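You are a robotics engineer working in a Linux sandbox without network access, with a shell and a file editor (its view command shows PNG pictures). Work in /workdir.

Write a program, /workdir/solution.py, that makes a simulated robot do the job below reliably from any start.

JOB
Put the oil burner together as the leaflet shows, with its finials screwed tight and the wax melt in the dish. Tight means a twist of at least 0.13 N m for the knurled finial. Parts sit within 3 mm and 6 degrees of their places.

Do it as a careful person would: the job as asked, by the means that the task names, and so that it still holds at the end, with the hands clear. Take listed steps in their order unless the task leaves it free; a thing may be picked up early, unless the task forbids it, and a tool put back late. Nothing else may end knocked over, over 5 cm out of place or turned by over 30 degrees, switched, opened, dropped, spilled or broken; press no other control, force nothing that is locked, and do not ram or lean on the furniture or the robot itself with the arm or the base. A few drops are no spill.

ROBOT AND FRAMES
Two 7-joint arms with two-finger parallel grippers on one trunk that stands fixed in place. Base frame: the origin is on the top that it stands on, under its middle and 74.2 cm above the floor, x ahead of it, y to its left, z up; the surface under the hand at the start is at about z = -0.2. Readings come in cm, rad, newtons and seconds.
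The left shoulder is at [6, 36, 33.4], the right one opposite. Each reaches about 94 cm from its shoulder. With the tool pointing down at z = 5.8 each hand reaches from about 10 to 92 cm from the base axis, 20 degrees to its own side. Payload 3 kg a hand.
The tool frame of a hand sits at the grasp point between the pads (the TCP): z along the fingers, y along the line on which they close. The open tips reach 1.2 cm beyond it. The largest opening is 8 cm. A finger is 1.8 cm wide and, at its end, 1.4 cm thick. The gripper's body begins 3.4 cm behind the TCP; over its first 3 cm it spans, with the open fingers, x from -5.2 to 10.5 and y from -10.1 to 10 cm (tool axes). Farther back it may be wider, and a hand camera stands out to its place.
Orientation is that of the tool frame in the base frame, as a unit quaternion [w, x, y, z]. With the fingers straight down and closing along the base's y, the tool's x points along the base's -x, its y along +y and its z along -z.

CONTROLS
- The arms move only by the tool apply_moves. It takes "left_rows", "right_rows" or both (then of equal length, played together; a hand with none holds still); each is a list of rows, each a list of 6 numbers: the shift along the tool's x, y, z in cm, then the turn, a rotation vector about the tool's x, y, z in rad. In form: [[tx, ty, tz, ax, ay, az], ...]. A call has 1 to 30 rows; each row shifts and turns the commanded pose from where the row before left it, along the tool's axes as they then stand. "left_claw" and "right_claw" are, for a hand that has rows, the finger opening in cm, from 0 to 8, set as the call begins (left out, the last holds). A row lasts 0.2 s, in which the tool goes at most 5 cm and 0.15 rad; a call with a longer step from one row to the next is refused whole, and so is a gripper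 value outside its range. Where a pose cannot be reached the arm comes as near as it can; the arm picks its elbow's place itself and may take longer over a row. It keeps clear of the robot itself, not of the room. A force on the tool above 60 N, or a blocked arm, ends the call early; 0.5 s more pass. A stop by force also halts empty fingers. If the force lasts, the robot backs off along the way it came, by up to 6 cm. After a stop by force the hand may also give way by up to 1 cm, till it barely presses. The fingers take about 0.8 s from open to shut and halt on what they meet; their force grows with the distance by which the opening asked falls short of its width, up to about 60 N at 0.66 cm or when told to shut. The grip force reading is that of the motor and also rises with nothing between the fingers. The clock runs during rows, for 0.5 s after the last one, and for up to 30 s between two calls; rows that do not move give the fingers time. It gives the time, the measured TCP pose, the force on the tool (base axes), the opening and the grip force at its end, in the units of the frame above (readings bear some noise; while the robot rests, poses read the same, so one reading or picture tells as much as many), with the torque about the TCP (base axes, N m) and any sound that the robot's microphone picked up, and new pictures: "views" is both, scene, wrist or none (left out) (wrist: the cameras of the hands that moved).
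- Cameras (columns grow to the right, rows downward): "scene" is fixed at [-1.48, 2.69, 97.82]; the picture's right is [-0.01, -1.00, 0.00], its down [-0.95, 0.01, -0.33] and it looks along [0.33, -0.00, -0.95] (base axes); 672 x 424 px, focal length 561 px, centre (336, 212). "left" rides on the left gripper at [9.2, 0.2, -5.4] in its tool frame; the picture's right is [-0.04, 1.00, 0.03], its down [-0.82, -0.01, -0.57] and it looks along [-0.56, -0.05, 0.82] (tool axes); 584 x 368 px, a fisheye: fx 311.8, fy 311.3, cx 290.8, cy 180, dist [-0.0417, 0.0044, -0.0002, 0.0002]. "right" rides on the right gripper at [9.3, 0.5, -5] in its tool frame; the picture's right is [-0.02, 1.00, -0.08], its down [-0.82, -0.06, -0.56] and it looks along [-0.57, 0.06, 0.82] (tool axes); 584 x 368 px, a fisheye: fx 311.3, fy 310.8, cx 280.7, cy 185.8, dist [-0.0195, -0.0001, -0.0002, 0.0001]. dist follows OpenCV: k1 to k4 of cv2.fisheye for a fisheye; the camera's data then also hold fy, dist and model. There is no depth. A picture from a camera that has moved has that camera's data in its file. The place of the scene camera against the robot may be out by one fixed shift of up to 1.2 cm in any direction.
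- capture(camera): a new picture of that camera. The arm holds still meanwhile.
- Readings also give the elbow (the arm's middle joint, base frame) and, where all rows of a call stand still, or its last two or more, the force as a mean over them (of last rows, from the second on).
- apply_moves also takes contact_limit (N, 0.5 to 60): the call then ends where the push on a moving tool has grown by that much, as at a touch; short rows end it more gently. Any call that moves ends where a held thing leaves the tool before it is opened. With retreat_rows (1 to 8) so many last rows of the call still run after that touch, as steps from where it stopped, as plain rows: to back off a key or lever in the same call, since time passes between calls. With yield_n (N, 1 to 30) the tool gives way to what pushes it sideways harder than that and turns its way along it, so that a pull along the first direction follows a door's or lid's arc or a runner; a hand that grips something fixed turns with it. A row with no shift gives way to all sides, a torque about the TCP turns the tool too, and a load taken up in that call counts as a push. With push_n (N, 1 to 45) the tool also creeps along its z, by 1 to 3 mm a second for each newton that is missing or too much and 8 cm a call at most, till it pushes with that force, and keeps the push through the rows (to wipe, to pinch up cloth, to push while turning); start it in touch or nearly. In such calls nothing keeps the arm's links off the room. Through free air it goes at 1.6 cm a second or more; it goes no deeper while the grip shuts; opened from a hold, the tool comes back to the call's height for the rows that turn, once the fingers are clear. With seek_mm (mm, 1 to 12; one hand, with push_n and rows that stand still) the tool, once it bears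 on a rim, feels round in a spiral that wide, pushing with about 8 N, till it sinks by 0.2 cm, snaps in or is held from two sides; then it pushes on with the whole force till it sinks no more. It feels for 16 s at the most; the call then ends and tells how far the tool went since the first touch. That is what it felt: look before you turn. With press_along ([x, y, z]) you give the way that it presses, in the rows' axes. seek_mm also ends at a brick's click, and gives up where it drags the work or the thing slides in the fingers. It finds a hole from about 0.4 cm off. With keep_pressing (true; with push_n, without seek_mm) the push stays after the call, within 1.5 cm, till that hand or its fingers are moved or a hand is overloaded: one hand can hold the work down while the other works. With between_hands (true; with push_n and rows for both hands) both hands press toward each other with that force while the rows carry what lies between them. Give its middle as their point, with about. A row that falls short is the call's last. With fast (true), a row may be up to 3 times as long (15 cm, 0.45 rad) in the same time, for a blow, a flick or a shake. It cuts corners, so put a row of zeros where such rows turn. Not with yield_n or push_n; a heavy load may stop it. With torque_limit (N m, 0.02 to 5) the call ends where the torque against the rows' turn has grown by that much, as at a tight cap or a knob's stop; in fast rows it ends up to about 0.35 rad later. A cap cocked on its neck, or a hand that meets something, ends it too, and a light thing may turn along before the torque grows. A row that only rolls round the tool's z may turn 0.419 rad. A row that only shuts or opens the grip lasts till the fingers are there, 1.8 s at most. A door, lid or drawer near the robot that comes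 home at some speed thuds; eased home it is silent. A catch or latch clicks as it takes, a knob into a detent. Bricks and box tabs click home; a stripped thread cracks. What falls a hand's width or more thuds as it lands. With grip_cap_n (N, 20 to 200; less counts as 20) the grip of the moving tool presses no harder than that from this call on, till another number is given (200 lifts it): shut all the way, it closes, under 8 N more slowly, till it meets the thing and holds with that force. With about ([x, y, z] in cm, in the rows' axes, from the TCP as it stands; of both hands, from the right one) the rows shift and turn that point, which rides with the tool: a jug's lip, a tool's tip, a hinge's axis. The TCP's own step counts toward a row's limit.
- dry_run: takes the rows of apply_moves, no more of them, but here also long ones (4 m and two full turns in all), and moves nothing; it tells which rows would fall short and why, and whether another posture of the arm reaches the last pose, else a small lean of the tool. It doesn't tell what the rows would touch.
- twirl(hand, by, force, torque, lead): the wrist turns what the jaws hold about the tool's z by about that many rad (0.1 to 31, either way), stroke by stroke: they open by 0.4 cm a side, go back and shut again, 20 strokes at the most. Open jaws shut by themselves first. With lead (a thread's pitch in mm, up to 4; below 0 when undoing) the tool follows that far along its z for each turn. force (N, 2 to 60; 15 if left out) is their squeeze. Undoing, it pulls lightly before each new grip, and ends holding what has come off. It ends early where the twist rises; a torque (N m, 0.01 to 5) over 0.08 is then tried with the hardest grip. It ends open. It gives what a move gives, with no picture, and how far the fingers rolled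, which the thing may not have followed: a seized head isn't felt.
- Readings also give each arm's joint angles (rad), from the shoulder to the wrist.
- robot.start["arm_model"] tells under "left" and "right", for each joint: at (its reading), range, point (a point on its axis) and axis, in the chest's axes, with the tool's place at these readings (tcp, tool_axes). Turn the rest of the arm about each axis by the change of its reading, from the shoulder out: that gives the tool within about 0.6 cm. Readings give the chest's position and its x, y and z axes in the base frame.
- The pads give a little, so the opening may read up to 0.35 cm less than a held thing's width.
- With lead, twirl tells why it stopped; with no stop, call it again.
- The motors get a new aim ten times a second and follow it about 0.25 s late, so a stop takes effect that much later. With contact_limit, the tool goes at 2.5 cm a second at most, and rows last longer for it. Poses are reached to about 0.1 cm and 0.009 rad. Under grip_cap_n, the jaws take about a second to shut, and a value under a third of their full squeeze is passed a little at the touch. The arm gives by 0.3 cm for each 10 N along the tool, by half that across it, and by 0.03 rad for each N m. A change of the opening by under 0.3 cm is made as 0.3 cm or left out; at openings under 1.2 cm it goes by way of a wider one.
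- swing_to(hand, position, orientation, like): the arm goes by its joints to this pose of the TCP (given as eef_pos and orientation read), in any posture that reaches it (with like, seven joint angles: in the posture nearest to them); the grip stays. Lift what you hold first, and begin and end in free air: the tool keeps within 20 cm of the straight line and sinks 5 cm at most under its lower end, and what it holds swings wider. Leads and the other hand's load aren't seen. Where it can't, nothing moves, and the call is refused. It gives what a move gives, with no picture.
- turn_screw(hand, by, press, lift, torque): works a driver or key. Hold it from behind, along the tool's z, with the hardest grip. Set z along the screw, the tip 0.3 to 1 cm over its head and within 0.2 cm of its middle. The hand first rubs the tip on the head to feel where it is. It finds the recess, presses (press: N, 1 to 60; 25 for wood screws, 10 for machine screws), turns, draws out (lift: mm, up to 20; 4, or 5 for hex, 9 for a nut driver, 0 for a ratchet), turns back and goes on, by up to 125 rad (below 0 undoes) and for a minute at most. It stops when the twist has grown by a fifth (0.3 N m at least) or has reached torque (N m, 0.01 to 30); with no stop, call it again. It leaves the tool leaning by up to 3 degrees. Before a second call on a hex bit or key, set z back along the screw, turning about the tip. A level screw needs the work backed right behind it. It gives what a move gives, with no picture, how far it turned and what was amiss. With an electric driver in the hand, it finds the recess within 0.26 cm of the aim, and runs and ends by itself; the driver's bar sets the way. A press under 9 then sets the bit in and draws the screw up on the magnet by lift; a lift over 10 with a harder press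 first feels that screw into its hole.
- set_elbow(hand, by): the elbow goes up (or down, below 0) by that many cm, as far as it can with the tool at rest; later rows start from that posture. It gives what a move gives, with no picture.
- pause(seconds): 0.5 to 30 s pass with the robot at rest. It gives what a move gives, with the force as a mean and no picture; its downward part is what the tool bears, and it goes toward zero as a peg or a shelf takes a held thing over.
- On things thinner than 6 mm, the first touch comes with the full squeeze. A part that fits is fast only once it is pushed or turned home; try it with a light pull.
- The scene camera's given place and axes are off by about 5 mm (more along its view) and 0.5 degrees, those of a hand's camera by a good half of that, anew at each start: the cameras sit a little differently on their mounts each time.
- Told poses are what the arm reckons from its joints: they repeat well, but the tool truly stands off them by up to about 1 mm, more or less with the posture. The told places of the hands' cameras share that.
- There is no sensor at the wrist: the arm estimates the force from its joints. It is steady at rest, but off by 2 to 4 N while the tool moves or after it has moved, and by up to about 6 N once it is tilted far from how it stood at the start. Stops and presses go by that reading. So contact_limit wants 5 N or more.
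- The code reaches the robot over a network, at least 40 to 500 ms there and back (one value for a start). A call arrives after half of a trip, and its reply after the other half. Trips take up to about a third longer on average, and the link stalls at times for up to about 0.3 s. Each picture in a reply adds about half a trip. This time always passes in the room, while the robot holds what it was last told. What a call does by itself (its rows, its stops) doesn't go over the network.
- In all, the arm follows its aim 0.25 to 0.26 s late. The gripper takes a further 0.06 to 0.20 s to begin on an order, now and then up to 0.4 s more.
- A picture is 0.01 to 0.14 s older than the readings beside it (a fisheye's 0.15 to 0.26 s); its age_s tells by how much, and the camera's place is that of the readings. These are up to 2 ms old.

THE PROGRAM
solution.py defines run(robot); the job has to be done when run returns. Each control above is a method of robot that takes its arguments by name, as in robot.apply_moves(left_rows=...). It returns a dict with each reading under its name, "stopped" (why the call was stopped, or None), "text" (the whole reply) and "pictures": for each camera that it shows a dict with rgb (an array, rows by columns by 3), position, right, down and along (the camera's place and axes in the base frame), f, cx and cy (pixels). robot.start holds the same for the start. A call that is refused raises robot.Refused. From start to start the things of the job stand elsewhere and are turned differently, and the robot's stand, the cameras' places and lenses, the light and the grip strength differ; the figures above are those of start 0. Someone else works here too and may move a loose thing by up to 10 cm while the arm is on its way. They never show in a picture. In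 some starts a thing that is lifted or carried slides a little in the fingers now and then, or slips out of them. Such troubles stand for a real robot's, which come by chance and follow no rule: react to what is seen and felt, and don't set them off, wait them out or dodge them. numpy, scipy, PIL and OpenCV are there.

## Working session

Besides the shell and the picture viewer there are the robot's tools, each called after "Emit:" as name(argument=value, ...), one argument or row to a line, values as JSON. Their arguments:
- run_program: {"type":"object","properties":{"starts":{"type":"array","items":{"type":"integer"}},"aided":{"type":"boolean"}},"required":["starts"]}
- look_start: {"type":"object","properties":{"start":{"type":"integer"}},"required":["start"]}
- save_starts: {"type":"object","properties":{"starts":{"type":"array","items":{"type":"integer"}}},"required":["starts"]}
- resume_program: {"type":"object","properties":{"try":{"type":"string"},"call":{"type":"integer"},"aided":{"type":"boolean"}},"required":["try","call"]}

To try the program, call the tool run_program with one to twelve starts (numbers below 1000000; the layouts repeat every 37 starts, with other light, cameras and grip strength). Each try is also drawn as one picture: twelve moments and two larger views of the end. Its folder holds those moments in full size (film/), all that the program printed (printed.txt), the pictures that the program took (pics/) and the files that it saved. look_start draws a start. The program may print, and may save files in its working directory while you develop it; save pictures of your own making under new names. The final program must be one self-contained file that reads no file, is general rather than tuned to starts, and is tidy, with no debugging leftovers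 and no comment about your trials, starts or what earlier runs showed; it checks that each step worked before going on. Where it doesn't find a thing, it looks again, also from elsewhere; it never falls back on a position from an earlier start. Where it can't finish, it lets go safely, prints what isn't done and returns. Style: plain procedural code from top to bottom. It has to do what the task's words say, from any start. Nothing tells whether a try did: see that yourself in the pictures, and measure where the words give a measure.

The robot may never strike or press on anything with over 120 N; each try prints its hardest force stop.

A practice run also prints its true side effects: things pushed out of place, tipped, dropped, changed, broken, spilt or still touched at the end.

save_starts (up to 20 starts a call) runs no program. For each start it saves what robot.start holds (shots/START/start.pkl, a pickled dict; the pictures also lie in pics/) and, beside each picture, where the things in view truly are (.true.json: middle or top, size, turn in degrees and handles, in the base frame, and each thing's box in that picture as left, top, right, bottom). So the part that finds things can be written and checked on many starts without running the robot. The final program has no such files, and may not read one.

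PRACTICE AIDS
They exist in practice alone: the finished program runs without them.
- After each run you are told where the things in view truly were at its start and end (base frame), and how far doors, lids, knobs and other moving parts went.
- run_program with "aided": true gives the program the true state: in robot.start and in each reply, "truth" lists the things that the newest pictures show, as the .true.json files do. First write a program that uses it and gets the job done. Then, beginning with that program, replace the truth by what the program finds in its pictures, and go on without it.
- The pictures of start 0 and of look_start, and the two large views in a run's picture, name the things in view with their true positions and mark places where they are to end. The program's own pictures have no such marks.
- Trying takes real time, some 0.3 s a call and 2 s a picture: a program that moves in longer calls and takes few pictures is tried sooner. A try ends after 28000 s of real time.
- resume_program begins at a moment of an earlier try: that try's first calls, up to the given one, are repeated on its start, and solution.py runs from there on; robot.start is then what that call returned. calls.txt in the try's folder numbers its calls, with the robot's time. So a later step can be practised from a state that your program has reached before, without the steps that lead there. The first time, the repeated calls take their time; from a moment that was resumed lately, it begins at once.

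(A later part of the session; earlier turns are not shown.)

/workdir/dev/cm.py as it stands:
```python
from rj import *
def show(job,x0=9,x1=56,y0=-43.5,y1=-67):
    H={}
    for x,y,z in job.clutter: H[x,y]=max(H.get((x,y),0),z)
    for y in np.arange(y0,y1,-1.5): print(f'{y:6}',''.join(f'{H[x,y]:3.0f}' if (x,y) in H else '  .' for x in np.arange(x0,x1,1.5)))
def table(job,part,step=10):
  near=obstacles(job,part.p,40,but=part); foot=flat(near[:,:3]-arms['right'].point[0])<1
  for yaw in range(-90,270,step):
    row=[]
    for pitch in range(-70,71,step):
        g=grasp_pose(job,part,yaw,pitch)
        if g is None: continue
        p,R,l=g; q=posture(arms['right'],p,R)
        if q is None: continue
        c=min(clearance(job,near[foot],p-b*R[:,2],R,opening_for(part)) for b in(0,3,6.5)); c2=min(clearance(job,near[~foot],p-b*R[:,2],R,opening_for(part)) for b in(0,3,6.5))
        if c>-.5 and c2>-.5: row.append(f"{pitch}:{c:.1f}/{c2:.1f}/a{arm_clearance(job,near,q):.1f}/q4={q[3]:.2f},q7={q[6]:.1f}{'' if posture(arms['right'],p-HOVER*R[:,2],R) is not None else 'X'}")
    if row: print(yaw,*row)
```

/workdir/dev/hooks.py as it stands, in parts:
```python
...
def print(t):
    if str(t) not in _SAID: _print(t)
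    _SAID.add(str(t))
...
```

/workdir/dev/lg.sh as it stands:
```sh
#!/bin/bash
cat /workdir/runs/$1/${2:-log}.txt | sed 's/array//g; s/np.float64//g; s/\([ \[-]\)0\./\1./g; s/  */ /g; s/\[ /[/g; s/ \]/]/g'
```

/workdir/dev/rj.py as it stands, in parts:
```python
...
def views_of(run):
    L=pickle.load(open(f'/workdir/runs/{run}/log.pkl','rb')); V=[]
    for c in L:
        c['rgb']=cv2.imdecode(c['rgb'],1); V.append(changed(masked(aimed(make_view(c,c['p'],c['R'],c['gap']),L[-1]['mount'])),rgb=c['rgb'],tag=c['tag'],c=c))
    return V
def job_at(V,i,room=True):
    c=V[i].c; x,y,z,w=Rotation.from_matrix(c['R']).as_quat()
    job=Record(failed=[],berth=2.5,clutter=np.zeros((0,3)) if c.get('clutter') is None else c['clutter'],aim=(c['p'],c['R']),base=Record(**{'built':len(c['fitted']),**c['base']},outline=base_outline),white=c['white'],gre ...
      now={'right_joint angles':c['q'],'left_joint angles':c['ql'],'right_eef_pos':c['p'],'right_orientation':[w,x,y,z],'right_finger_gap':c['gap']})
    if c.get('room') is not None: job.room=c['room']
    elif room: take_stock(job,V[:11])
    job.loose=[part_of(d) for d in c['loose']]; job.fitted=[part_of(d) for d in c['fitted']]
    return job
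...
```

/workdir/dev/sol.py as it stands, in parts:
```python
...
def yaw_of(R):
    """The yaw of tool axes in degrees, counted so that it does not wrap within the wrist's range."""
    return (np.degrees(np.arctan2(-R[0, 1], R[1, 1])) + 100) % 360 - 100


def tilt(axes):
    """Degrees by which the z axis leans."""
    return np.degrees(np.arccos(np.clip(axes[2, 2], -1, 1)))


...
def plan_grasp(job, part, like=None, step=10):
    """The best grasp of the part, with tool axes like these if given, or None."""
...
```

Emit:
run_program(
  starts=[121,122,123,124,125,126,127,128,129,130,131,132],
  aided=true,
)

```text
start 121: the program ran to its end; ended at 1157 s after 640 calls; force stops 0; side effects: none; picture: runs/029_start121/film.png
truly, at the start (base frame, cm): candle cup middle [14.9, 6.6, 0.7], turned -163.0 degrees; pink tea light middle [19.5, -18.0, 1.1], turned 157.0 degrees; glass wind shield middle [31.4, -8.7, 2.9], turned 64.0 degrees; brass dish ring middle [33.2, 23.2, 1.4], turned -87.0 degrees; wooden column middle [21.3, 16.8, 3.9], turned 137.0 degrees; wooden column middle [19.3, 23.3, 3.9], turned 164.0 degrees; wooden column middle [19.5, 27.9, 3.9], turned -112.0 degrees; ceramic dish middle [40.8, -28.0, 0.9], turned -176.0 degrees; lavender wax melt middle [24.1, -35.4, 0.2], turned 169.0 degrees; knurled finial middle [38.8, -3.0, 1.3], turned 103.0 degrees; knurled finial middle [41.3, -21.7, 1.3], turned -43.0 degrees; knurled finial middle [39.2, -6.3, 1.3], turned -4.0 degrees; oil burner leaflet middle [55.3, 4.4, 12.6], turned -92.0 degrees; blue t-shirt middle [39.9, 50.6, 2.1], its own corners (two of the hem, then the upper outer ends) [[33.6, 52.3, -0.5], [36.6, 43.6, -0.5], [39.6, 40.9, -0.6], [35.5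, 58.8, -0.6]], the middle of its top edge [49.9, 48.6, -0.5], 20% lying open; spray bottle trigger middle [62.3, -29.9, 21.9], turned to -0.0 degrees (shut 0.0, open 20.0); green work board middle [28.9, 3.6, 0.5], turned -89.0 degrees
truly, at the end (base frame, cm): glass wind shield middle [25.4, 3.6, 4.5], turned 35.0 degrees; brass dish ring middle [26.4, 3.6, 9.4], turned -89.0 degrees; wooden column middle [30.1, 3.6, 5.5], turned 97.0 degrees; wooden column middle [23.1, 7.6, 5.5], turned 176.0 degrees; wooden column middle [23.2, -0.5, 5.5], turned -41.0 degrees; ceramic dish middle [25.5, 3.6, 9.9], turned 155.0 degrees; lavender wax melt middle [25.5, 3.6, 10.8], turned -60.0 degrees; knurled finial middle [23.2, -0.5, 10.6], turned 134.0 degrees; knurled finial middle [30.0, 3.6, 10.6], turned 8.0 degrees; knurled finial middle [23.0, 7.5, 10.6], turned 17.0 degrees; marble burner base middle [25.4, 3.6, 5.4], turned -89.0 degrees; green work board middle [28.9, 3.6, 0.5], turned -89.0 degrees; oil burner leaflet middle [55.3, 4.4, 12.6], turned -92.0 degrees; blue t-shirt middle [39.9, 50.6, 2.1], its own corners (two of the hem, then the upper outer ends) [[33.6, 52.3, -0.5], [36.6, 43.6, -0.5], [39.6, 40.9, -0.6], [35.5, 58.8, -0.6]], the middle of its top edge [49.9, 48.6, -0.5], 20% lying open
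truly, parts that move: spray bottle trigger turns from 0 (shut) to 20 (open) degrees: -0 at the start, -0 to -0 on the way, -0 at the end
dish: there is no grasp of the dish
fitted 12 clock 1156.7 cpu 73

start 122: the program ran to its end; ended at 1199 s after 540 calls; force stops 0; side effects: none; picture: runs/029_start122/film.png
truly, at the start (base frame, cm): candle cup middle [27.1, -1.3, 1.6], turned 57.0 degrees; pink tea light middle [17.2, -3.1, 0.7], turned 67.0 degrees; glass wind shield middle [20.6, -16.7, 3.5], turned -118.0 degrees; brass dish ring middle [41.7, 28.0, 1.9], turned -102.0 degrees; wooden column middle [28.7, 22.4, 4.4], turned 41.0 degrees; wooden column middle [31.1, 27.8, 4.4], turned 61.0 degrees; wooden column middle [30.5, 32.1, 4.4], turned -82.0 degrees; ceramic dish middle [32.0, -10.0, 1.8], turned -19.0 degrees; lavender wax melt middle [35.0, -27.0, 0.8], turned 69.0 degrees; knurled finial middle [38.9, -19.4, 1.8], turned 154.0 degrees; knurled finial middle [26.1, -28.1, 1.0], turned -125.0 degrees; knurled finial middle [48.0, -23.3, 1.0], turned 55.0 degrees; oil burner leaflet middle [62.2, 4.8, 13.1], turned -96.0 degrees; blue t-shirt middle [50.8, 54.0, 2.7], its own corners (two of the hem, then the upper outer ends) [[44.7, 56.4, 0.0], [46.7, 47.5, 0.0], [49.4, 44.5, 0.0], [47.2, 62.7, 0.0]], the middle of its top edge [60.5, 50.9, 0.1], 20% lying open; hand soap dispenser middle [33.0, 58.6, 8.8], turned -168.0 degrees; clothes peg middle [91.4, -29.9, 11.5], turned 140.0 degrees
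truly, at the end (base frame, cm): candle cup middle [31.3, 8.9, 3.2], turned 101.0 degrees; pink tea light middle [31.3, 8.9, 4.2], turned 70.0 degrees; brass dish ring middle [32.3, 8.8, 9.9], turned -96.0 degrees; wooden column middle [35.8, 8.4, 6.0], turned -8.0 degrees; wooden column middle [29.4, 13.1, 6.0], turned 95.0 degrees; wooden column middle [28.5, 5.2, 6.0], turned -59.0 degrees; ceramic dish middle [31.3, 8.9, 10.4], turned 14.0 degrees; lavender wax melt middle [31.2, 8.8, 11.3], turned 83.0 degrees; knurled finial middle [29.4, 13.1, 11.1], turned -139.0 degrees; knurled finial middle [28.6, 5.2, 11.1], turned -72.0 degrees; knurled finial middle [35.8, 8.4, 11.1], turned 132.0 degrees; marble burner base middle [31.3, 8.9, 5.9], turned -96.0 degrees; green work board middle [34.7, 8.5, 1.0], turned -96.0 degrees; hand soap dispenser middle [33.0, 58.6, 8.8], turned -168.0 degrees; oil burner leaflet middle [62.2, 4.8, 13.1], turned -96.0 degrees; blue t-shirt middle [50.8, 54.0, 2.7], its own corners (two of the hem, then the upper outer ends) [[44.7, 56.4, 0.0], [46.7, 47.5, 0.0], [49.4, 44.5, 0.0], [47.2, 62.7, 0.0]], the middle of its top edge [60.5, 50.9, 0.1], 20% lying open
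fitted 12 clock 1198.6 cpu 63

start 123: the program ran to its end; ended at 1075 s after 563 calls; force stops 0; side effects: none; picture: runs/029_start123/film.png
truly, at the start (base frame, cm): candle cup middle [14.6, -14.9, 0.6], turned -28.0 degrees; pink tea light middle [16.7, 9.3, 0.5], turned -106.0 degrees; glass wind shield middle [32.8, -33.1, 2.3], turned -160.0 degrees; brass dish ring middle [38.0, 20.6, 1.7], turned -79.0 degrees; wooden column middle [25.1, 15.6, 4.1], turned 140.0 degrees; wooden column middle [27.6, 20.7, 4.1], turned 9.0 degrees; wooden column middle [25.5, 22.3, 4.1], turned 69.0 degrees; ceramic dish middle [42.6, -11.2, 1.6], turned 16.0 degrees; lavender wax melt middle [24.4, -33.9, 0.6], turned -35.0 degrees; knurled finial middle [51.7, -23.3, 0.8], turned 146.0 degrees; knurled finial middle [41.6, -31.6, 0.8], turned -78.0 degrees; knurled finial middle [40.9, -23.5, 1.6], turned -100.0 degrees; oil burner leaflet middle [58.8, 2.1, 13.0], turned -90.0 degrees; clothes peg jaw middle [86.5, -25.6, 11.3], turned to -0.0 degrees (shut 0.0, open 21.0); clothes peg middle [87.1, -26.4, 11.3], turned -138.0 degrees; deodorant can middle [53.1, -42.8, 8.0], turned 49.0 degrees
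truly, at the end (base frame, cm): pink tea light middle [30.0, 1.7, 3.9], turned 76.0 degrees; glass wind shield middle [30.0, 1.6, 4.7], turned -159.0 degrees; brass dish ring middle [30.9, 1.6, 9.3], turned -90.0 degrees; wooden column middle [34.3, 1.6, 5.6], turned -178.0 degrees; wooden column middle [27.7, 5.5, 5.6], turned -10.0 degrees; wooden column middle [27.8, -2.2, 5.6], turned 18.0 degrees; ceramic dish middle [29.9, 1.7, 9.8], turned 34.0 degrees; lavender wax melt middle [30.0, 1.7, 10.7], turned 105.0 degrees; knurled finial middle [27.8, -2.2, 10.5], turned -134.0 degrees; knurled finial middle [27.8, 5.5, 10.5], turned -118.0 degrees; knurled finial middle [34.4, 1.7, 10.5], turned -146.0 degrees; marble burner base middle [30.0, 1.7, 5.5], turned -90.0 degrees; green work board middle [33.2, 1.6, 0.8], turned -90.0 degrees; oil burner leaflet middle [58.8, 2.1, 13.0], turned -90.0 degrees; blue t-shirt middle [45.1, 48.5, 2.5], its own corners (two of the hem, then the upper outer ends) [[38.8, 50.3, -0.1], [41.6, 41.6, -0.1], [44.6, 38.8, -0.2], [40.8, 56.7, -0.2]], the middle of its top edge [55.1, 46.3, -0.1], 20% lying open
truly, parts that move: clothes peg jaw turns from 0 (shut) to 21 (open) degrees: -0 at the start, -0 to -0 on the way, -0 at the end; clothes peg jaw turns from 0 (shut) to 21 (open) degrees: -0 at the start, -0 to -0 on the way, -0 at the end; clothes peg jaw turns from 0 (shut) to 21 (open) degrees: -0 at the start, -0 to -0 on the way, -0 at the end
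fitted 12 clock 1075.3 cpu 68

start 124: the program ran to its end; ended at 1130 s after 611 calls; force stops 0; side effects: none; picture: runs/029_start124/film.png
truly, at the start (base frame, cm): candle cup middle [8.0, -4.4, 0.1], turned -86.0 degrees; pink tea light middle [24.9, -16.2, 0.9], turned 175.0 degrees; glass wind shield middle [42.7, -15.2, 2.8], turned -108.0 degrees; brass dish ring middle [42.6, 23.8, 1.3], turned -87.0 degrees; wooden column middle [29.5, 18.5, 3.8], turned -115.0 degrees; wooden column middle [28.8, 25.1, 3.8], turned -30.0 degrees; wooden column middle [31.9, 31.0, 3.8], turned 93.0 degrees; ceramic dish middle [22.9, -33.0, 0.3], turned -177.0 degrees; lavender wax melt middle [43.8, 0.7, 1.0], turned 165.0 degrees; knurled finial middle [14.0, -19.7, 0.3], turned -65.0 degrees; knurled finial middle [39.2, -29.8, 0.3], turned 139.0 degrees; knurled finial middle [39.6, -19.3, 1.2], turned -156.0 degrees; oil burner leaflet middle [61.7, 4.3, 12.5], turned -94.0 degrees; blue t-shirt middle [52.1, 49.7, 2.0], its own corners (two of the hem, then the upper outer ends) [[46.1, 52.2, -0.6], [47.9, 43.2, -0.6], [50.6, 40.1, -0.7], [48.7, 58.3, -0.7]], the middle of its top edge [61.8, 46.5, -0.6], 20% lying open; green work board middle [35.5, 4.3, 0.4], turned -96.0 degrees; marble burner base middle [32.0, 4.7, 5.3], turned -96.0 degrees
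truly, at the end (base frame, cm): glass wind shield middle [32.0, 4.6, 4.4], turned -154.0 degrees; brass dish ring middle [32.9, 4.6, 9.4], turned -96.0 degrees; wooden column middle [36.6, 4.1, 5.4], turned -93.0 degrees; wooden column middle [30.0, 9.0, 5.4], turned -108.0 degrees; wooden column middle [29.2, 0.8, 5.4], turned 75.0 degrees; ceramic dish middle [32.0, 4.7, 9.9], turned -119.0 degrees; lavender wax melt middle [31.9, 4.7, 10.9], turned 159.0 degrees; knurled finial middle [29.2, 0.9, 10.7], turned -141.0 degrees; knurled finial middle [30.1, 9.0, 10.7], turned 76.0 degrees; knurled finial middle [36.6, 4.1, 10.7], turned 153.0 degrees; marble burner base middle [32.0, 4.7, 5.3], turned -96.0 degrees; green work board middle [35.5, 4.3, 0.4], turned -96.0 degrees; oil burner leaflet middle [61.7, 4.3, 12.5], turned -94.0 degrees; blue t-shirt middle [52.1, 49.7, 2.0], its own corners (two of the hem, then the upper outer ends) [[46.1, 52.2, -0.6], [47.9, 43.2, -0.6], [50.6, 40.1, -0.7], [48.7, 58.3, -0.7]], the middle of its top edge [61.8, 46.5, -0.6], 20% lying open
truly, parts that move: clothes peg jaw turns from 0 (shut) to 21 (open) degrees: -0 at the start, -0 to -0 on the way, -0 at the end
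fitted 12 clock 1129.6 cpu 64

start 125: the program ran to its end; ended at 1069 s after 634 calls; force stops 0; side effects: none; picture: runs/029_start125/film.png
truly, at the start (base frame, cm): candle cup middle [16.9, 7.9, 0.9], turned -68.0 degrees; pink tea light middle [20.7, -1.3, 1.7], turned 78.0 degrees; glass wind shield middle [11.5, -23.5, 2.7], turned 67.0 degrees; brass dish ring middle [38.7, 30.0, 2.0], turned 85.0 degrees; wooden column middle [26.4, 25.9, 4.5], turned 81.0 degrees; wooden column middle [26.0, 32.2, 4.5], turned 82.0 degrees; wooden column middle [25.9, 38.5, 4.5], turned -49.0 degrees; ceramic dish middle [29.6, -23.4, 1.0], turned -96.0 degrees; lavender wax melt middle [34.1, 1.3, 1.7], turned 115.0 degrees; knurled finial middle [45.2, -17.9, 1.0], turned -104.0 degrees; knurled finial middle [38.8, -8.8, 1.9], turned -95.0 degrees; knurled finial middle [32.3, -5.7, 1.9], turned -73.0 degrees; oil burner leaflet middle [59.2, 11.9, 13.2], turned -93.0 degrees; blue t-shirt middle [46.9, 57.5, 2.8], its own corners (two of the hem, then the upper outer ends) [[40.7, 59.7, 0.1], [43.0, 50.8, 0.1], [45.8, 47.9, 0.1], [43.0, 66.0, 0.1]], the middle of its top edge [56.7, 54.8, 0.2], 20% lying open; cleanser dispenser middle [23.9, 58.5, 8.9], turned -107.0 degrees; green work board middle [32.3, 11.5, 1.1], turned -94.0 degrees
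truly, at the end (base frame, cm): candle cup middle [28.9, 11.8, 3.3], turned -12.0 degrees; pink tea light middle [28.9, 11.8, 4.3], turned 44.0 degrees; glass wind shield middle [28.9, 11.7, 5.1], turned -50.0 degrees; brass dish ring middle [29.9, 11.6, 9.9], turned -94.0 degrees; wooden column middle [33.4, 11.5, 6.0], turned 80.0 degrees; wooden column middle [26.9, 15.8, 6.0], turned 45.0 degrees; wooden column middle [26.4, 8.0, 6.0], turned -123.0 degrees; ceramic dish middle [29.0, 11.6, 10.4], turned 153.0 degrees; lavender wax melt middle [28.8, 11.7, 11.3], turned 122.0 degrees; knurled finial middle [26.9, 15.8, 11.1], turned 97.0 degrees; knurled finial middle [33.4, 11.4, 11.1], turned 3.0 degrees; knurled finial middle [26.3, 7.9, 11.1], turned 56.0 degrees; marble burner base middle [28.9, 11.7, 5.9], turned -94.0 degrees; green work board middle [32.3, 11.5, 1.1], turned -94.0 degrees; oil burner leaflet middle [59.2, 11.9, 13.2], turned -93.0 degrees; blue t-shirt middle [46.9, 57.5, 2.8], its own corners (two of the hem, then the upper outer ends) [[40.7, 59.7, 0.1], [43.0, 50.8, 0.1], [45.8, 47.9, 0.1], [43.0, 66.0, 0.1]], the middle of its top edge [56.7, 54.8, 0.2], 20% lying open
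ring: the ring slipped out of the fingers
dish: the dish slipped out of the fingers
fitted 12 clock 1068.8 cpu 77

start 126: the program ran to its end; ended at 1074 s after 602 calls; force stops 0; side effects: none; picture: runs/029_start126/film.png
truly, at the start (base frame, cm): candle cup middle [26.6, -27.8, 1.3], turned 96.0 degrees; pink tea light middle [14.1, -19.8, 0.4], turned 178.0 degrees; glass wind shield middle [40.1, -48.2, 2.2], turned -38.0 degrees; brass dish ring middle [39.2, 10.5, 1.6], turned 97.0 degrees; wooden column middle [26.3, 4.6, 4.0], turned 54.0 degrees; wooden column middle [26.3, 11.6, 4.0], turned -78.0 degrees; wooden column middle [27.9, 14.4, 4.0], turned -16.0 degrees; ceramic dish middle [16.6, -46.4, 0.5], turned 78.0 degrees; lavender wax melt middle [35.1, -26.5, 1.3], turned 97.0 degrees; knurled finial middle [42.7, -23.8, 1.5], turned -110.0 degrees; knurled finial middle [44.1, -18.9, 1.5], turned 132.0 degrees; knurled finial middle [40.2, -36.1, 1.5], turned 77.0 degrees; oil burner leaflet middle [59.6, -12.3, 12.8], turned -90.0 degrees; wrapped toilet roll middle [60.6, -49.9, 4.5], turned 132.0 degrees; green work board middle [33.0, -8.8, 0.6], turned -93.0 degrees; marble burner base middle [29.6, -8.7, 5.5], turned -93.0 degrees
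truly, at the end (base frame, cm): candle cup middle [29.6, -8.6, 2.8], turned 162.0 degrees; glass wind shield middle [29.5, -8.6, 4.6], turned -10.0 degrees; brass dish ring middle [29.0, -9.4, 9.4], turned 148.0 degrees; wooden column middle [27.1, -12.5, 5.6], turned -125.0 degrees; wooden column middle [27.5, -4.6, 5.6], turned -110.0 degrees; ceramic dish middle [29.6, -8.6, 10.0], turned 13.0 degrees; lavender wax melt middle [29.6, -8.7, 10.9], turned 54.0 degrees; knurled finial middle [27.5, -4.6, 10.7], turned -7.0 degrees; knurled finial middle [27.2, -12.5, 10.7], turned -96.0 degrees; knurled finial middle [34.2, -8.8, 10.7], turned -151.0 degrees; marble burner base middle [29.6, -8.6, 5.5], turned -92.0 degrees; green work board middle [33.0, -8.8, 0.6], turned -93.0 degrees; spray bottle trigger middle [28.2, 44.2, 22.0], turned to -0.0 degrees (shut 0.0, open 20.0); oil burner leaflet middle [59.6, -12.3, 12.8], turned -90.0 degrees; spray bottle middle [24.6, 43.9, 13.0], turned -175.0 degrees
truly, parts that move: spray bottle trigger turns from 0 (shut) to 20 (open) degrees: -0 at the start, -0 to -0 on the way, -0 at the end
dish: the dish is no longer where it was
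fitted 12 clock 1074.4 cpu 72

start 127: the program ran to its end; ended at 1283 s after 682 calls; force stops 0; side effects: none; picture: runs/029_start127/film.png
truly, at the start (base frame, cm): candle cup middle [14.1, -0.4, 0.8], turned 26.0 degrees; pink tea light middle [26.5, -22.2, 1.6], turned 63.0 degrees; glass wind shield middle [42.2, -21.5, 3.4], turned 44.0 degrees; brass dish ring middle [36.9, 10.1, 1.9], turned 82.0 degrees; wooden column middle [24.2, 4.8, 4.4], turned 72.0 degrees; wooden column middle [25.6, 8.1, 4.4], turned 160.0 degrees; wooden column middle [25.3, 14.2, 4.4], turned 156.0 degrees; ceramic dish middle [49.1, -36.7, 0.9], turned 104.0 degrees; lavender wax melt middle [29.8, -46.1, 0.8], turned -179.0 degrees; knurled finial middle [45.8, -10.8, 0.8], turned 70.0 degrees; knurled finial middle [37.1, -40.8, 0.8], turned 157.0 degrees; knurled finial middle [36.8, -2.4, 1.8], turned -47.0 degrees; oil burner leaflet middle [58.5, -9.6, 13.2], turned -95.0 degrees; spray bottle middle [80.6, 27.5, 24.4], turned -69.0 degrees; blue t-shirt middle [45.0, 37.5, 2.7], its own corners (two of the hem, then the upper outer ends) [[38.8, 39.7, 0.1], [41.1, 30.8, 0.1], [43.9, 27.9, 0.0], [41.1, 46.0, 0.0]], the middle of its top edge [54.8, 34.8, 0.1], 20% lying open; clothes peg middle [88.7, -29.4, 11.4], turned 119.0 degrees
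truly, at the end (base frame, cm): glass wind shield middle [27.0, -8.4, 4.9], turned -90.0 degrees; brass dish ring middle [26.5, -9.3, 9.7], turned 147.0 degrees; wooden column middle [31.6, -8.7, 5.9], turned 27.0 degrees; wooden column middle [24.5, -12.2, 5.9], turned 103.0 degrees; ceramic dish middle [27.1, -8.5, 10.2], turned -179.0 degrees; lavender wax melt middle [27.2, -8.5, 11.1], turned -107.0 degrees; knurled finial middle [25.1, -4.4, 10.9], turned -35.0 degrees; knurled finial middle [24.6, -12.2, 10.9], turned -132.0 degrees; knurled finial middle [31.6, -8.7, 10.9], turned -102.0 degrees; marble burner base middle [27.1, -8.4, 5.8], turned -94.0 degrees; green work board middle [30.5, -8.6, 1.0], turned -94.0 degrees; oil burner leaflet middle [58.5, -9.6, 13.2], turned -95.0 degrees
truly, parts that move: clothes peg jaw turns from 0 (shut) to 21 (open) degrees: -0 at the start, -0 to -0 on the way, -0 at the end
tea light: the arm does not reach the tea light this way
finial: the finial is no longer where it was
fitted 12 clock 1282.6 cpu 85

start 128: the program ran to its end; ended at 1166 s after 592 calls; force stops 0; side effects: none; picture: runs/029_start128/film.png
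truly, at the start (base frame, cm): candle cup middle [12.0, 8.6, 0.7], turned 92.0 degrees; pink tea light middle [19.7, -7.8, 1.3], turned 78.0 degrees; glass wind shield middle [47.9, -22.8, 2.4], turned -28.0 degrees; brass dish ring middle [35.9, 34.2, 1.8], turned -109.0 degrees; wooden column middle [24.2, 27.3, 4.2], turned 74.0 degrees; wooden column middle [23.3, 33.7, 4.2], turned -142.0 degrees; wooden column middle [22.1, 36.8, 4.2], turned 141.0 degrees; ceramic dish middle [32.5, -10.9, 1.7], turned -123.0 degrees; lavender wax melt middle [37.0, -22.5, 0.7], turned -2.0 degrees; knurled finial middle [18.4, -22.0, 0.9], turned 74.0 degrees; knurled finial middle [33.2, 2.7, 1.7], turned 35.0 degrees; knurled finial middle [38.4, 7.6, 1.7], turned 88.0 degrees; deodorant can middle [23.6, 58.9, 8.2], turned 65.0 degrees; oil burner leaflet middle [56.0, 19.1, 13.2], turned -91.0 degrees; blue t-shirt middle [41.4, 62.4, 2.7], its own corners (two of the hem, then the upper outer ends) [[35.0, 63.9, 0.1], [38.2, 55.3, 0.1], [41.3, 52.7, 0.0], [36.6, 70.4, 0.0]], the middle of its top edge [51.4, 60.7, 0.1], 20% lying open; cleanser dispenser middle [62.0, -17.3, 8.8], turned 36.0 degrees
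truly, at the end (base frame, cm): glass wind shield middle [28.5, 15.0, 4.8], turned 74.0 degrees; brass dish ring middle [29.3, 15.1, 9.4], turned -88.0 degrees; wooden column middle [32.8, 15.2, 5.7], turned 12.0 degrees; wooden column middle [26.1, 18.7, 5.7], turned -171.0 degrees; wooden column middle [26.3, 11.2, 5.7], turned -150.0 degrees; ceramic dish middle [28.3, 15.1, 9.9], turned -91.0 degrees; lavender wax melt middle [28.3, 15.0, 10.7], turned 50.0 degrees; knurled finial middle [26.3, 11.2, 10.6], turned 72.0 degrees; knurled finial middle [26.1, 18.7, 10.6], turned 39.0 degrees; knurled finial middle [32.8, 15.1, 10.6], turned 81.0 degrees; marble burner base middle [28.4, 15.0, 5.6], turned -88.0 degrees; green work board middle [31.7, 15.1, 1.0], turned -88.0 degrees; oil burner leaflet middle [56.0, 19.1, 13.2], turned -91.0 degrees; blue t-shirt middle [41.4, 62.4, 2.7], its own corners (two of the hem, then the upper outer ends) [[35.0, 63.9, 0.1], [38.2, 55.3, 0.1], [41.3, 52.7, 0.0], [36.6, 70.4, 0.0]], the middle of its top edge [51.4, 60.7, 0.1], 20% lying open; deodorant can middle [23.6, 58.9, 8.2], turned 65.0 degrees
truly, parts that move: clothes peg jaw turns from 0 (shut) to 21 (open) degrees: -0 at the start, -0 to -0 on the way, -0 at the end
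column: the column slipped out of the fingers
fitted 12 clock 1166.2 cpu 72

start 129: the program ran to its end; ended at 1326 s after 623 calls; force stops 0; side effects: none; picture: runs/029_start129/film.png
truly, at the start (base frame, cm): candle cup middle [31.6, -21.1, 1.5], turned -94.0 degrees; pink tea light middle [14.5, 13.4, 0.6], turned -163.0 degrees; glass wind shield middle [39.8, -11.2, 3.3], turned -41.0 degrees; brass dish ring middle [36.3, 23.8, 1.8], turned 89.0 degrees; wooden column middle [24.3, 17.1, 4.2], turned -65.0 degrees; wooden column middle [25.7, 21.4, 4.2], turned -135.0 degrees; wooden column middle [23.4, 29.3, 4.2], turned -52.0 degrees; ceramic dish middle [20.7, -21.7, 1.6], turned 67.0 degrees; lavender wax melt middle [43.6, -16.6, 1.5], turned -22.0 degrees; knurled finial middle [27.7, -34.4, 0.8], turned 50.0 degrees; knurled finial middle [47.2, -2.4, 0.7], turned -107.0 degrees; knurled finial middle [18.4, -34.3, 0.8], turned -30.0 degrees; wrapped toilet roll middle [51.5, -37.5, 4.8], turned -162.0 degrees; oil burner leaflet middle [58.2, 5.6, 13.1], turned -85.0 degrees; sealed shampoo bottle middle [32.8, -46.8, 7.6], turned 150.0 degrees; green work board middle [31.9, 4.5, 0.9], turned -88.0 degrees
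truly, at the end (base frame, cm): candle cup middle [28.6, 4.5, 3.0], turned -112.0 degrees; glass wind shield middle [28.6, 4.5, 4.8], turned -28.0 degrees; brass dish ring middle [28.2, 3.7, 9.5], turned 153.0 degrees; wooden column middle [33.1, 4.7, 5.7], turned -92.0 degrees; wooden column middle [26.2, 8.3, 5.7], turned 120.0 degrees; wooden column middle [26.6, 0.6, 5.7], turned -109.0 degrees; ceramic dish middle [28.6, 4.6, 10.0], turned 113.0 degrees; lavender wax melt middle [28.6, 4.5, 10.9], turned 61.0 degrees; knurled finial middle [33.1, 4.7, 10.7], turned -13.0 degrees; knurled finial middle [26.6, 0.5, 10.7], turned 99.0 degrees; knurled finial middle [26.2, 8.3, 10.7], turned -55.0 degrees; marble burner base middle [28.6, 4.5, 5.6], turned -88.0 degrees; green work board middle [32.0, 4.6, 0.9], turned -88.0 degrees; oil burner leaflet middle [58.2, 5.6, 13.1], turned -85.0 degrees; blue t-shirt middle [41.7, 51.8, 2.6], its own corners (two of the hem, then the upper outer ends) [[35.4, 53.4, 0.0], [38.5, 44.8, 0.0], [41.7, 42.2, -0.1], [37.0, 59.9, -0.1]], the middle of its top edge [51.8, 50.1, 0.0], 20% lying open
finial: the arm does not reach the finial this way
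finial: the finial is no longer where it was
fitted 12 clock 1325.7 cpu 85

start 130: the program ran to its end; ended at 1051 s after 563 calls; force stops 0; side effects: none; picture: runs/029_start130/film.png
truly, at the start (base frame, cm): candle cup middle [15.6, -2.4, 0.0], turned -85.0 degrees; pink tea light middle [25.7, -22.6, 0.9], turned 131.0 degrees; glass wind shield middle [43.4, 1.7, 2.8], turned 151.0 degrees; brass dish ring middle [38.1, 10.5, 1.2], turned 88.0 degrees; wooden column middle [24.9, 5.1, 3.8], turned -129.0 degrees; wooden column middle [22.9, 9.1, 3.8], turned 0.0 degrees; wooden column middle [26.3, 14.9, 3.8], turned -46.0 degrees; ceramic dish middle [24.3, -46.4, 0.2], turned 130.0 degrees; lavender wax melt middle [44.3, -44.9, 0.0], turned 58.0 degrees; knurled finial middle [41.8, -23.1, 1.1], turned 127.0 degrees; knurled finial middle [30.0, -37.5, 1.1], turned 17.0 degrees; knurled finial middle [43.7, -15.2, 1.1], turned 73.0 degrees; light bulb middle [58.9, -49.1, 4.3], turned 59.0 degrees; clothes peg jaw middle [85.6, -40.6, 10.8], turned to -0.0 degrees (shut 0.0, open 21.0); clothes peg middle [86.5, -41.2, 10.7], turned -118.0 degrees; oil burner leaflet middle [59.5, -5.6, 12.4], turned -87.0 degrees
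truly, at the end (base frame, cm): pink tea light middle [29.6, -9.7, 3.6], turned 175.0 degrees; glass wind shield middle [29.5, -9.7, 4.4], turned -38.0 degrees; brass dish ring middle [29.1, -10.5, 9.3], turned 151.0 degrees; wooden column middle [27.4, -13.8, 5.3], turned -148.0 degrees; wooden column middle [27.2, -5.7, 5.3], turned -118.0 degrees; wooden column middle [34.3, -9.5, 5.3], turned -105.0 degrees; ceramic dish middle [29.6, -9.6, 9.8], turned -129.0 degrees; lavender wax melt middle [29.6, -9.7, 10.7], turned 109.0 degrees; knurled finial middle [34.3, -9.6, 10.5], turned 113.0 degrees; knurled finial middle [27.4, -13.8, 10.5], turned 4.0 degrees; knurled finial middle [27.2, -5.7, 10.5], turned 22.0 degrees; marble burner base middle [29.6, -9.7, 5.2], turned -89.0 degrees; green work board middle [33.1, -9.6, 0.3], turned -89.0 degrees; oil burner leaflet middle [59.5, -5.6, 12.4], turned -87.0 degrees
truly, parts that move: clothes peg jaw turns from 0 (shut) to 21 (open) degrees: -0 at the start, -0 to -0 on the way, -0 at the end
tea light: the arm does not reach the tea light this way
fitted 12 clock 1051.3 cpu 71

start 131: the program ran to its end; ended at 1270 s after 564 calls; force stops 0; side effects: none; picture: runs/029_start131/film.png
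truly, at the start (base frame, cm): candle cup middle [32.5, -0.8, 0.9], turned 105.0 degrees; pink tea light middle [15.5, -1.9, 0.0], turned 169.0 degrees; glass wind shield middle [54.2, -11.4, 1.8], turned 14.0 degrees; brass dish ring middle [36.4, 28.9, 1.2], turned -92.0 degrees; wooden column middle [24.6, 23.1, 3.5], turned -11.0 degrees; wooden column middle [21.9, 26.4, 3.5], turned -47.0 degrees; wooden column middle [24.1, 31.4, 3.5], turned -85.0 degrees; ceramic dish middle [46.7, -25.2, 0.2], turned -168.0 degrees; lavender wax melt middle [40.7, 12.6, 0.9], turned 45.0 degrees; knurled finial middle [22.7, -24.9, 0.2], turned -58.0 degrees; knurled finial middle [39.0, -3.9, 1.1], turned 139.0 degrees; knurled finial middle [30.3, -25.9, 0.2], turned 55.0 degrees; blue t-shirt middle [40.4, 57.3, 2.0], its own corners (two of the hem, then the upper outer ends) [[34.0, 58.6, -0.6], [37.6, 50.1, -0.6], [40.8, 47.7, -0.7], [35.3, 65.2, -0.7]], the middle of its top edge [50.5, 56.1, -0.6], 20% lying open; oil burner leaflet middle [60.0, 15.9, 12.5], turned -88.0 degrees; laundry detergent middle [64.8, -36.3, 13.5], turned 150.0 degrees; clothes peg middle [89.5, -5.9, 10.7], turned 150.0 degrees
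truly, at the end (base frame, cm): candle cup middle [29.7, 9.3, 2.4], turned -180.0 degrees; pink tea light middle [29.7, 9.2, 3.4], turned 19.0 degrees; glass wind shield middle [54.2, -11.4, 1.8], turned 14.0 degrees; brass dish ring middle [36.4, 28.9, 1.2], turned -92.0 degrees; wooden column middle [24.6, 23.1, 3.5], turned -11.0 degrees; wooden column middle [21.9, 26.4, 3.5], turned -47.0 degrees; wooden column middle [24.1, 31.4, 3.5], turned -85.0 degrees; ceramic dish middle [46.7, -25.2, 0.2], turned -168.0 degrees; lavender wax melt middle [40.7, 12.6, 0.9], turned 45.0 degrees; knurled finial middle [22.7, -24.9, 0.2], turned -58.0 degrees; knurled finial middle [39.0, -3.9, 1.1], turned 139.0 degrees; knurled finial middle [30.3, -25.9, 0.2], turned 55.0 degrees; laundry detergent middle [64.8, -36.3, 13.5], turned 150.0 degrees; blue t-shirt middle [40.4, 57.3, 2.0], its own corners (two of the hem, then the upper outer ends) [[34.0, 58.6, -0.6], [37.6, 50.1, -0.6], [40.8, 47.7, -0.7], [35.3, 65.2, -0.7]], the middle of its top edge [50.5, 56.1, -0.6], 20% lying open; green work board middle [33.0, 9.6, 0.3], turned -85.0 degrees; marble burner base middle [29.7, 9.3, 4.9], turned -85.0 degrees
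truly, parts that move: clothes peg jaw turns from 0 (shut) to 21 (open) degrees: -0 at the start, -0 to -0 on the way, -0 at the end; clothes peg jaw turns from 0 (shut) to 21 (open) degrees: -0 at the start, -0 to -0 on the way, -0 at the end; clothes peg jaw turns from 0 (shut) to 21 (open) degrees: -0 at the start, -0 to -0 on the way, -0 at the end
tea light: there is no room to put the tea light down
shield: there is no clear way for the arm
shield: there is no grasp of the shield
Stopped: the shield could not be fitted. Not done: shield, column, column, column, ring, finial, finial, finial, dish, melt
fitted 2 clock 1270.4 cpu 402

start 132: the program ran to its end; ended at 1006 s after 535 calls; force stops 0; side effects: none; picture: runs/029_start132/film.png
truly, at the start (base frame, cm): candle cup middle [28.6, -19.0, 1.3], turned -149.0 degrees; pink tea light middle [18.6, -19.8, 1.1], turned -159.0 degrees; glass wind shield middle [38.6, -11.1, 3.1], turned 1.0 degrees; brass dish ring middle [39.2, 15.2, 1.6], turned 69.0 degrees; wooden column middle [26.6, 10.4, 4.0], turned -175.0 degrees; wooden column middle [27.7, 17.2, 4.0], turned -113.0 degrees; wooden column middle [28.5, 19.8, 4.0], turned -171.0 degrees; ceramic dish middle [40.2, 3.2, 1.5], turned -67.0 degrees; lavender wax melt middle [40.5, -30.4, 1.3], turned 163.0 degrees; knurled finial middle [28.9, -27.4, 1.5], turned 165.0 degrees; knurled finial middle [43.4, -24.0, 1.5], turned 89.0 degrees; knurled finial middle [33.0, -39.8, 0.7], turned 48.0 degrees; oil burner leaflet middle [58.0, -0.8, 12.9], turned -95.0 degrees; wash powder box middle [57.3, -46.3, 8.1], turned -57.0 degrees; light bulb middle [38.4, -51.9, 4.8], turned -127.0 degrees; spray bottle middle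 [85.4, 27.3, 24.1], turned -110.0 degrees
truly, at the end (base frame, cm): candle cup middle [29.5, -2.5, 2.9], turned -163.0 degrees; glass wind shield middle [29.5, -2.4, 4.6], turned 7.0 degrees; brass dish ring middle [29.1, -1.6, 9.3], turned 26.0 degrees; wooden column middle [33.9, -2.8, 5.5], turned 144.0 degrees; wooden column middle [27.6, 1.6, 5.5], turned -87.0 degrees; wooden column middle [27.1, -6.1, 5.5], turned 133.0 degrees; ceramic dish middle [29.6, -2.4, 9.8], turned -71.0 degrees; lavender wax melt middle [29.6, -2.5, 10.7], turned 140.0 degrees; knurled finial middle [27.0, -6.2, 10.5], turned 29.0 degrees; knurled finial middle [34.0, -2.8, 10.5], turned -42.0 degrees; knurled finial middle [27.6, 1.5, 10.5], turned -2.0 degrees; marble burner base middle [29.5, -2.5, 5.5], turned -94.0 degrees; green work board middle [32.9, -2.8, 0.7], turned -94.0 degrees; oil burner leaflet middle [58.0, -0.8, 12.9], turned -95.0 degrees
truly, parts that move: clothes peg jaw turns from 0 (shut) to 21 (open) degrees: -0 at the start, -0 to -0 on the way, -0 at the end
fitted 12 clock 1006.3 cpu 67
```

```bash
cd /workdir/dev && ./lg.sh 029_start131 | cut -c1-190 | head -70
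```

```text
28 stock #6 [29.29 9.14 1.79] .97 [.04 -.01 -.04 -. -. -.] 
 ring[34.98 28.77 1.62] t0 c0.83 e0.84 err[-1.42 -.13 .42] T0 
 dish[46.34 -25.41 .49] t0 c0.90 e0.62 err[-.36 -.21 .29] T0 
 cup[32.1 -.98 1.15] t0 c0.96 e0.76 err[-.4 -.18 .25] T0 
 tea light[15.13 -2.06 .28] t0 c0.70 e0.79 err[-.37 -.16 .28] T0 
 melt[40.31 12.48 1.19] t0 c0.96 e0.80 err[-.39 -.12 .29] T0 
 finial[29.93 -26.09 .54] t0 c0.95 e0.78 err[-.37 -.19 .34] T0 
 finial[22.32 -25.12 .54] t0 c0.95 e0.74 err[-.38 -.22 .34] T0 
 finial[38.56 -4.06 1.36] t0 c0.95 e0.71 err[-.44 -.16 .26] T0 
 column[23.67 31.22 3.83] t0 c0.96 e0.79 err[-.43 -.18 .33] T0 
 column[21.49 26.18 3.83] t0 c0.88 e0.70 err[-.41 -.22 .33] T0 
 column[24.16 22.91 3.83] t0 c0.86 e0.68 err[-.44 -.19 .33] T0 
 shield[53.88 -11.59 2.08] t0 c0.63 e0.56 err[-.32 -.19 .28] T0
64 stock #11 [29.68 9.35 1.48] .97 [-.44 .16 .09 -. -. -.] 
 ring[35.4 29.03 1.15] t0 c0.86 e0.67 err[-1. .13 -.05] T0 
 dish[46.7 -25.21 .18] t0 c0.95 e0.61 err[. -.01 -.02] T0 
 cup[32.46 -.8 .85] t0 c0.90 e0.78 err[-.04 -. -.05] T0 
 tea light[15.46 -1.9 -.03] t0 c0.64 e0.76 err[-.04 . -.03] T0 
 melt[40.71 12.67 .88] t0 c0.96 e0.85 err[.01 .07 -.02] T0 
 finial[22.72 -24.94 .23] t0 c0.95 e0.79 err[.02 -.04 .03] T0 
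 finial[30.32 -25.89 .23] t0 c0.95 e0.78 err[.02 .01 .03] T0 
 finial[38.97 -3.91 1.06] t0 c0.92 e0.73 err[-.03 -.01 -.04] T0 
 column[24.05 31.43 3.52] t0 c0.96 e0.79 err[-.05 .03 .02] T0 
 column[24.53 23.15 3.52] t0 c0.84 e0.75 err[-.07 .05 .02] T0 
 column[21.88 26.4 3.52] t0 c0.88 e0.71 err[-.02 -. .02] T0 
 shield[54.28 -11.4 1.77] t0 c0.64 e0.56 err[.08 . -.03] T0
85 sight #11 cup[32.45 -.81 .85] t0 c0.59 e0.75 err[-.05 -.01 -.05] T0
90 sight #12 cup[32.49 -.81 .85] t0 c0.88 e0.81 err[-.01 -.01 -.05] T0
90 GRASP cup[32.49 -.8 .85] t0 c0.75 e0.78 err[-.01 -. -.05] T0 direct True room 1.50 tilt 10.00 cost .64
98 held 4.03 cup[32.51 -.8 .84] t0 c0.75 e0.78 err[.01 . -.06] T0
106 grip #13 [. . .] [. . .] cup[29.73 9.32 12.45] t0 c0.75 e0.78 err[.03 .02 -.05] T0
106 base True [-.03 .02 .] .87
113 grip #14 [. . .] [. . .] cup[29.6 9.33 3.84] t0 c0.75 e0.78 err[-. .03 -.06] T0
117 stop [29.67 9.41 3.66] [.6, .4, .2] ['contact_limit'] []
117 lower .05
123 base True [-.01 -.01 .] .82
123 SEAT #15 (True, ([. , .02, .05]), 'cup[29.64 9.38 2.36] t0 c0.68 e0.66 err[-.06 -.02 -.04] T0')
129 sight #16 tea light[15.55 -1.84 -.03] t0 c0.51 e0.72 err[.05 .06 -.03] T0
133 sight #17 tea light[15.42 -1.89 -.03] t0 c0.45 e0.68 err[-.08 .01 -.03] T0
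133 GRASP tea light[15.53 -1.84 -.03] t0 c0.50 e0.64 err[.03 .06 -.03] T0 direct True room 1.45 tilt 10.00 cost .37
140 held 3.23 tea light[15.54 -1.81 -.03] t0 c0.50 e0.64 err[.04 .09 -.03] T0
150 grip #18 [. . .] [. . .] tea light[29.65 9.49 12.28] t0 c0.50 e0.64 err[.05 .09 -.02] T0
150 base True [.03 -. .] .79
156 grip #19 [.1 . -.45] [-. -8.57 .] tea light[29.9 9.43 5.33] t9 c0.00 e0.49 err[.3 .13 .43] T0
156 SETBACK try_step there is no room to put the tea light down
166 grip #20 [. . .] [. . .] tea light[31.44 -4.61 4.78] t0 c0.00 e0.49 err[.24 .29 .48] T9
172 stop [31.12 -4.87 2.19] [.4, .3, .7] ['contact_limit'] []
174 stop [31.11 -4.88 2.19] [1.0, .5, .0] ['contact_limit'] []
174 lower .48
177 ASIDE tea light[31.37 -4.62 .8] t0 c0.00 e0.49 err[.17 .28 -.] T0
184 sight #21 tea light[31.14 -4.85 .8] t0 c0.50 e0.70 err[-.06 .05 -.] T0
190 sight #22 tea light[31.07 -4.94 .8] t0 c0.46 e0.75 err[-.13 -.04 -.] T0
190 GRASP tea light[31.11 -4.89 .8] t0 c0.51 e0.63 err[-.09 .01 -.] T0 direct True room 1.50 tilt 10.00 cost .27
198 held 3.23 tea light[31.13 -4.91 .81] t0 c0.51 e0.63 err[-.07 -.01 .01] T0
210 grip #23 [. . .] [. . .] tea light[29.61 9.28 12.34] t0 c0.51 e0.63 err[.01 .08 -.06] T0
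210 base True [-. .02 .] .73
216 grip #24 [. . .] [. . .] tea light[29.69 9.33 4.86] t0 c0.51 e0.63 err[-.01 .13 -.04] T0
222 stop [29.73 9.34 4.78] [.1, .2, -.6] ['contact_limit'] []
222 lower .03
227 base True [.01 -.04 .] .70
227 SEAT #25 (True, ([.04, -.03, -.09]), 'tea light[29.72 9.31 3.24] t1 c0.52 e0.58 err[.02 .11 -.16] T0')
227 SETBACK travel there is no clear way for the arm
247 sight #26 shield[54. -11.25 1.77] t0 c0.58 e0.47 err[-.2 .15 -.03] T0
255 sight #27 shield[53.85 -11.25 1.77] t0 c0.64 e0.52 err[-.35 .15 -.03] T0
267 sight #28 shield[54.25 -11.35 1.77] t0 c0.67 e0.68 err[.05 .05 -.03] T0
274 sight #29 shield[54.25 -11.36 1.77] t0 c0.66 e0.68 err[.05 .04 -.03] T0
282 sight #30 shield[54.28 -11.35 1.77] t0 c0.70 e0.72 err[.08 .05 -.03] T0
291 sight #31 shield[54.27 -11.35 1.77] t0 c0.68 e0.70 err[.07 .05 -.03] T0
300 sight #32 shield[54.27 -11.35 1.77] t0 c0.70 e0.68 err[.07 .05 -.03] T0
300 SETBACK close_in there is no grasp of the shield
```

View /workdir/runs/029_start131/film.png

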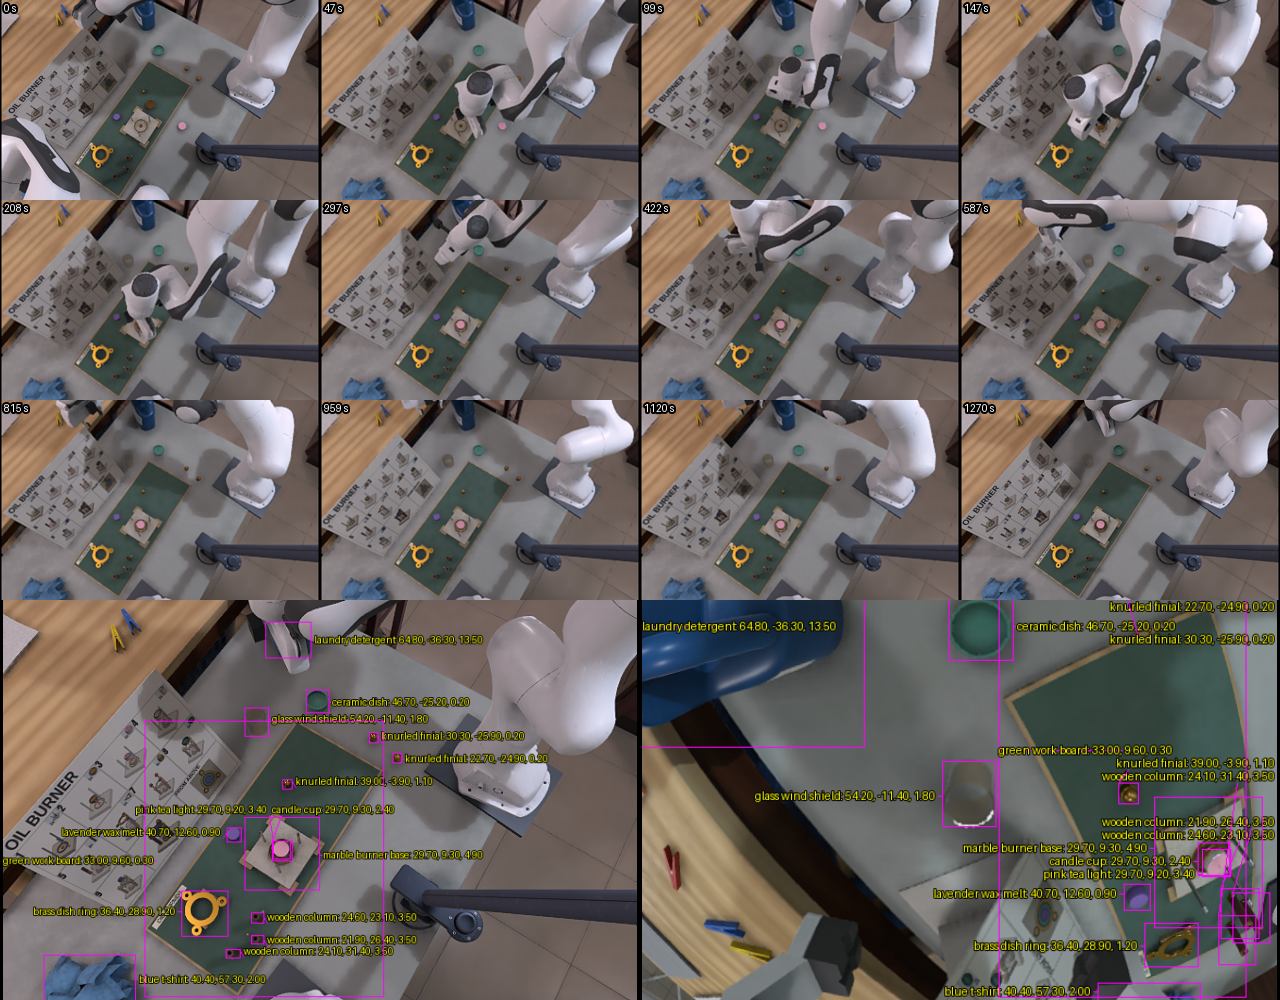

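```bash
cd /workdir/dev && cat > x.py <<'EOF'
from cm import *
V=views_of('029_start131'); job=job_at(V,30); part=[p for p in job.loose if p.name=='shield'][0]
show(job,45,71,3,-45)
print(job.room[(job.room[:,0]>45)&(job.room[:,3]<.5)][:,1].min())
for job.berth in (2.5,.9):
    g=plan_grasp(job,part); print(job.berth,g and (g.cost,g.room,yaw_of(g.poses[0][1]),tilt(-g.poses[0][1])))
cv2.imwrite('/tmp/a.png',np.vstack([np.hstack([V[i].rgb[...,::-1] for i in r]) for r in ((0,1),(5,26))]))
EOF
python3 x.py | cut -c1-200 | head -60
```

```text
   3.0   .  .  .  .  .  .  .  .  .  .  .  .  .  .  .  .  .  .
   1.5   .  .  .  .  .  .  .  .  .  .  .  .  .  .  .  .  .  .
   0.0   .  .  .  .  .  .  .  .  .  .  .  .  .  .  .  .  .  .
  -1.5   .  .  .  .  .  .  .  .  .  .  .  .  .  .  .  .  .  .
  -3.0   .  .  .  .  .  .  .  .  .  .  .  .  .  .  .  .  .  .
  -4.5   .  .  .  .  .  .  .  .  .  .  .  .  .  .  .  .  .  .
  -6.0   .  .  .  .  .  .  .  .  .  .  .  .  .  .  .  .  .  .
  -7.5   .  .  .  .  .  .  .  .  .  .  .  .  .  .  .  .  .  .
  -9.0   .  .  .  .  .  .  .  .  .  .  .  .  .  .  .  .  .  .
 -10.5   .  .  .  .  .  .  .  .  .  .  .  .  .  .  .  .  .  .
 -12.0   .  .  .  .  .  .  .  .  .  .  .  .  .  .  .  .  .  .
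 -13.5   .  .  .  .  .  .  .  .  .  .  .  .  .  .  .  .  .  .
 -15.0   .  .  .  .  .  .  .  .  .  .  .  .  .  .  .  .  .  .
 -16.5   .  .  .  .  .  .  .  .  .  .  .  .  .  .  .  .  .  .
 -18.0   .  .  .  .  .  .  .  .  .  .  .  .  .  .  .  .  .  .
 -19.5   .  .  .  .  .  .  .  .  .  .  .  .  .  .  .  .  .  .
 -21.0   .  .  .  .  .  .  .  .  .  .  .  .  .  .  .  .  .  .
 -22.5   .  .  .  .  .  .  .  .  .  .  .  .  .  .  .  .  .  .
 -24.0   .  .  .  .  .  .  .  .  .  .  .  .  .  .  .  .  .  .
 -25.5   .  .  .  .  .  .  .  .  .  .  .  .  .  .  .  .  .  .
 -27.0   .  .  .  .  .  .  .  .  .  .  .  .  .  .  .  .  .  .
 -28.5   .  .  .  .  .  .  .  .  .  .  .  .  . 10 10 10 10  .
 -30.0   .  .  .  .  .  .  .  .  .  . 10 10 10 10 10 10 10  .
 -31.5   .  .  .  .  .  .  .  . 10 16 16 14 11 10 10 10 10  .
 -33.0   .  .  .  .  .  .  .  . 26 26 26 14 11 10 10 10 10  .
 -34.5   .  .  .  .  .  .  .  . 26 26 26 25 11 10 10 10 10  .
 -36.0   .  .  .  .  .  .  .  .  . 25 25 25 11 10 10 10 10  .
 -37.5   .  .  .  .  .  .  .  .  . 23 25 25 23 10 10 10 10  .
 -39.0   .  .  .  .  .  .  .  .  .  .  . 23 23 22 10 10 10  .
 -40.5   .  .  .  .  .  .  .  .  .  .  .  . 22 22 10 10 10  .
 -42.0   .  .  .  .  .  .  .  .  .  .  .  .  .  .  . 10 10  .
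 -43.5   .  .  .  .  .  .  .  .  .  .  .  .  .  .  .  .  .  .
-22.29174175607366
2.5 None
0.9 None
```

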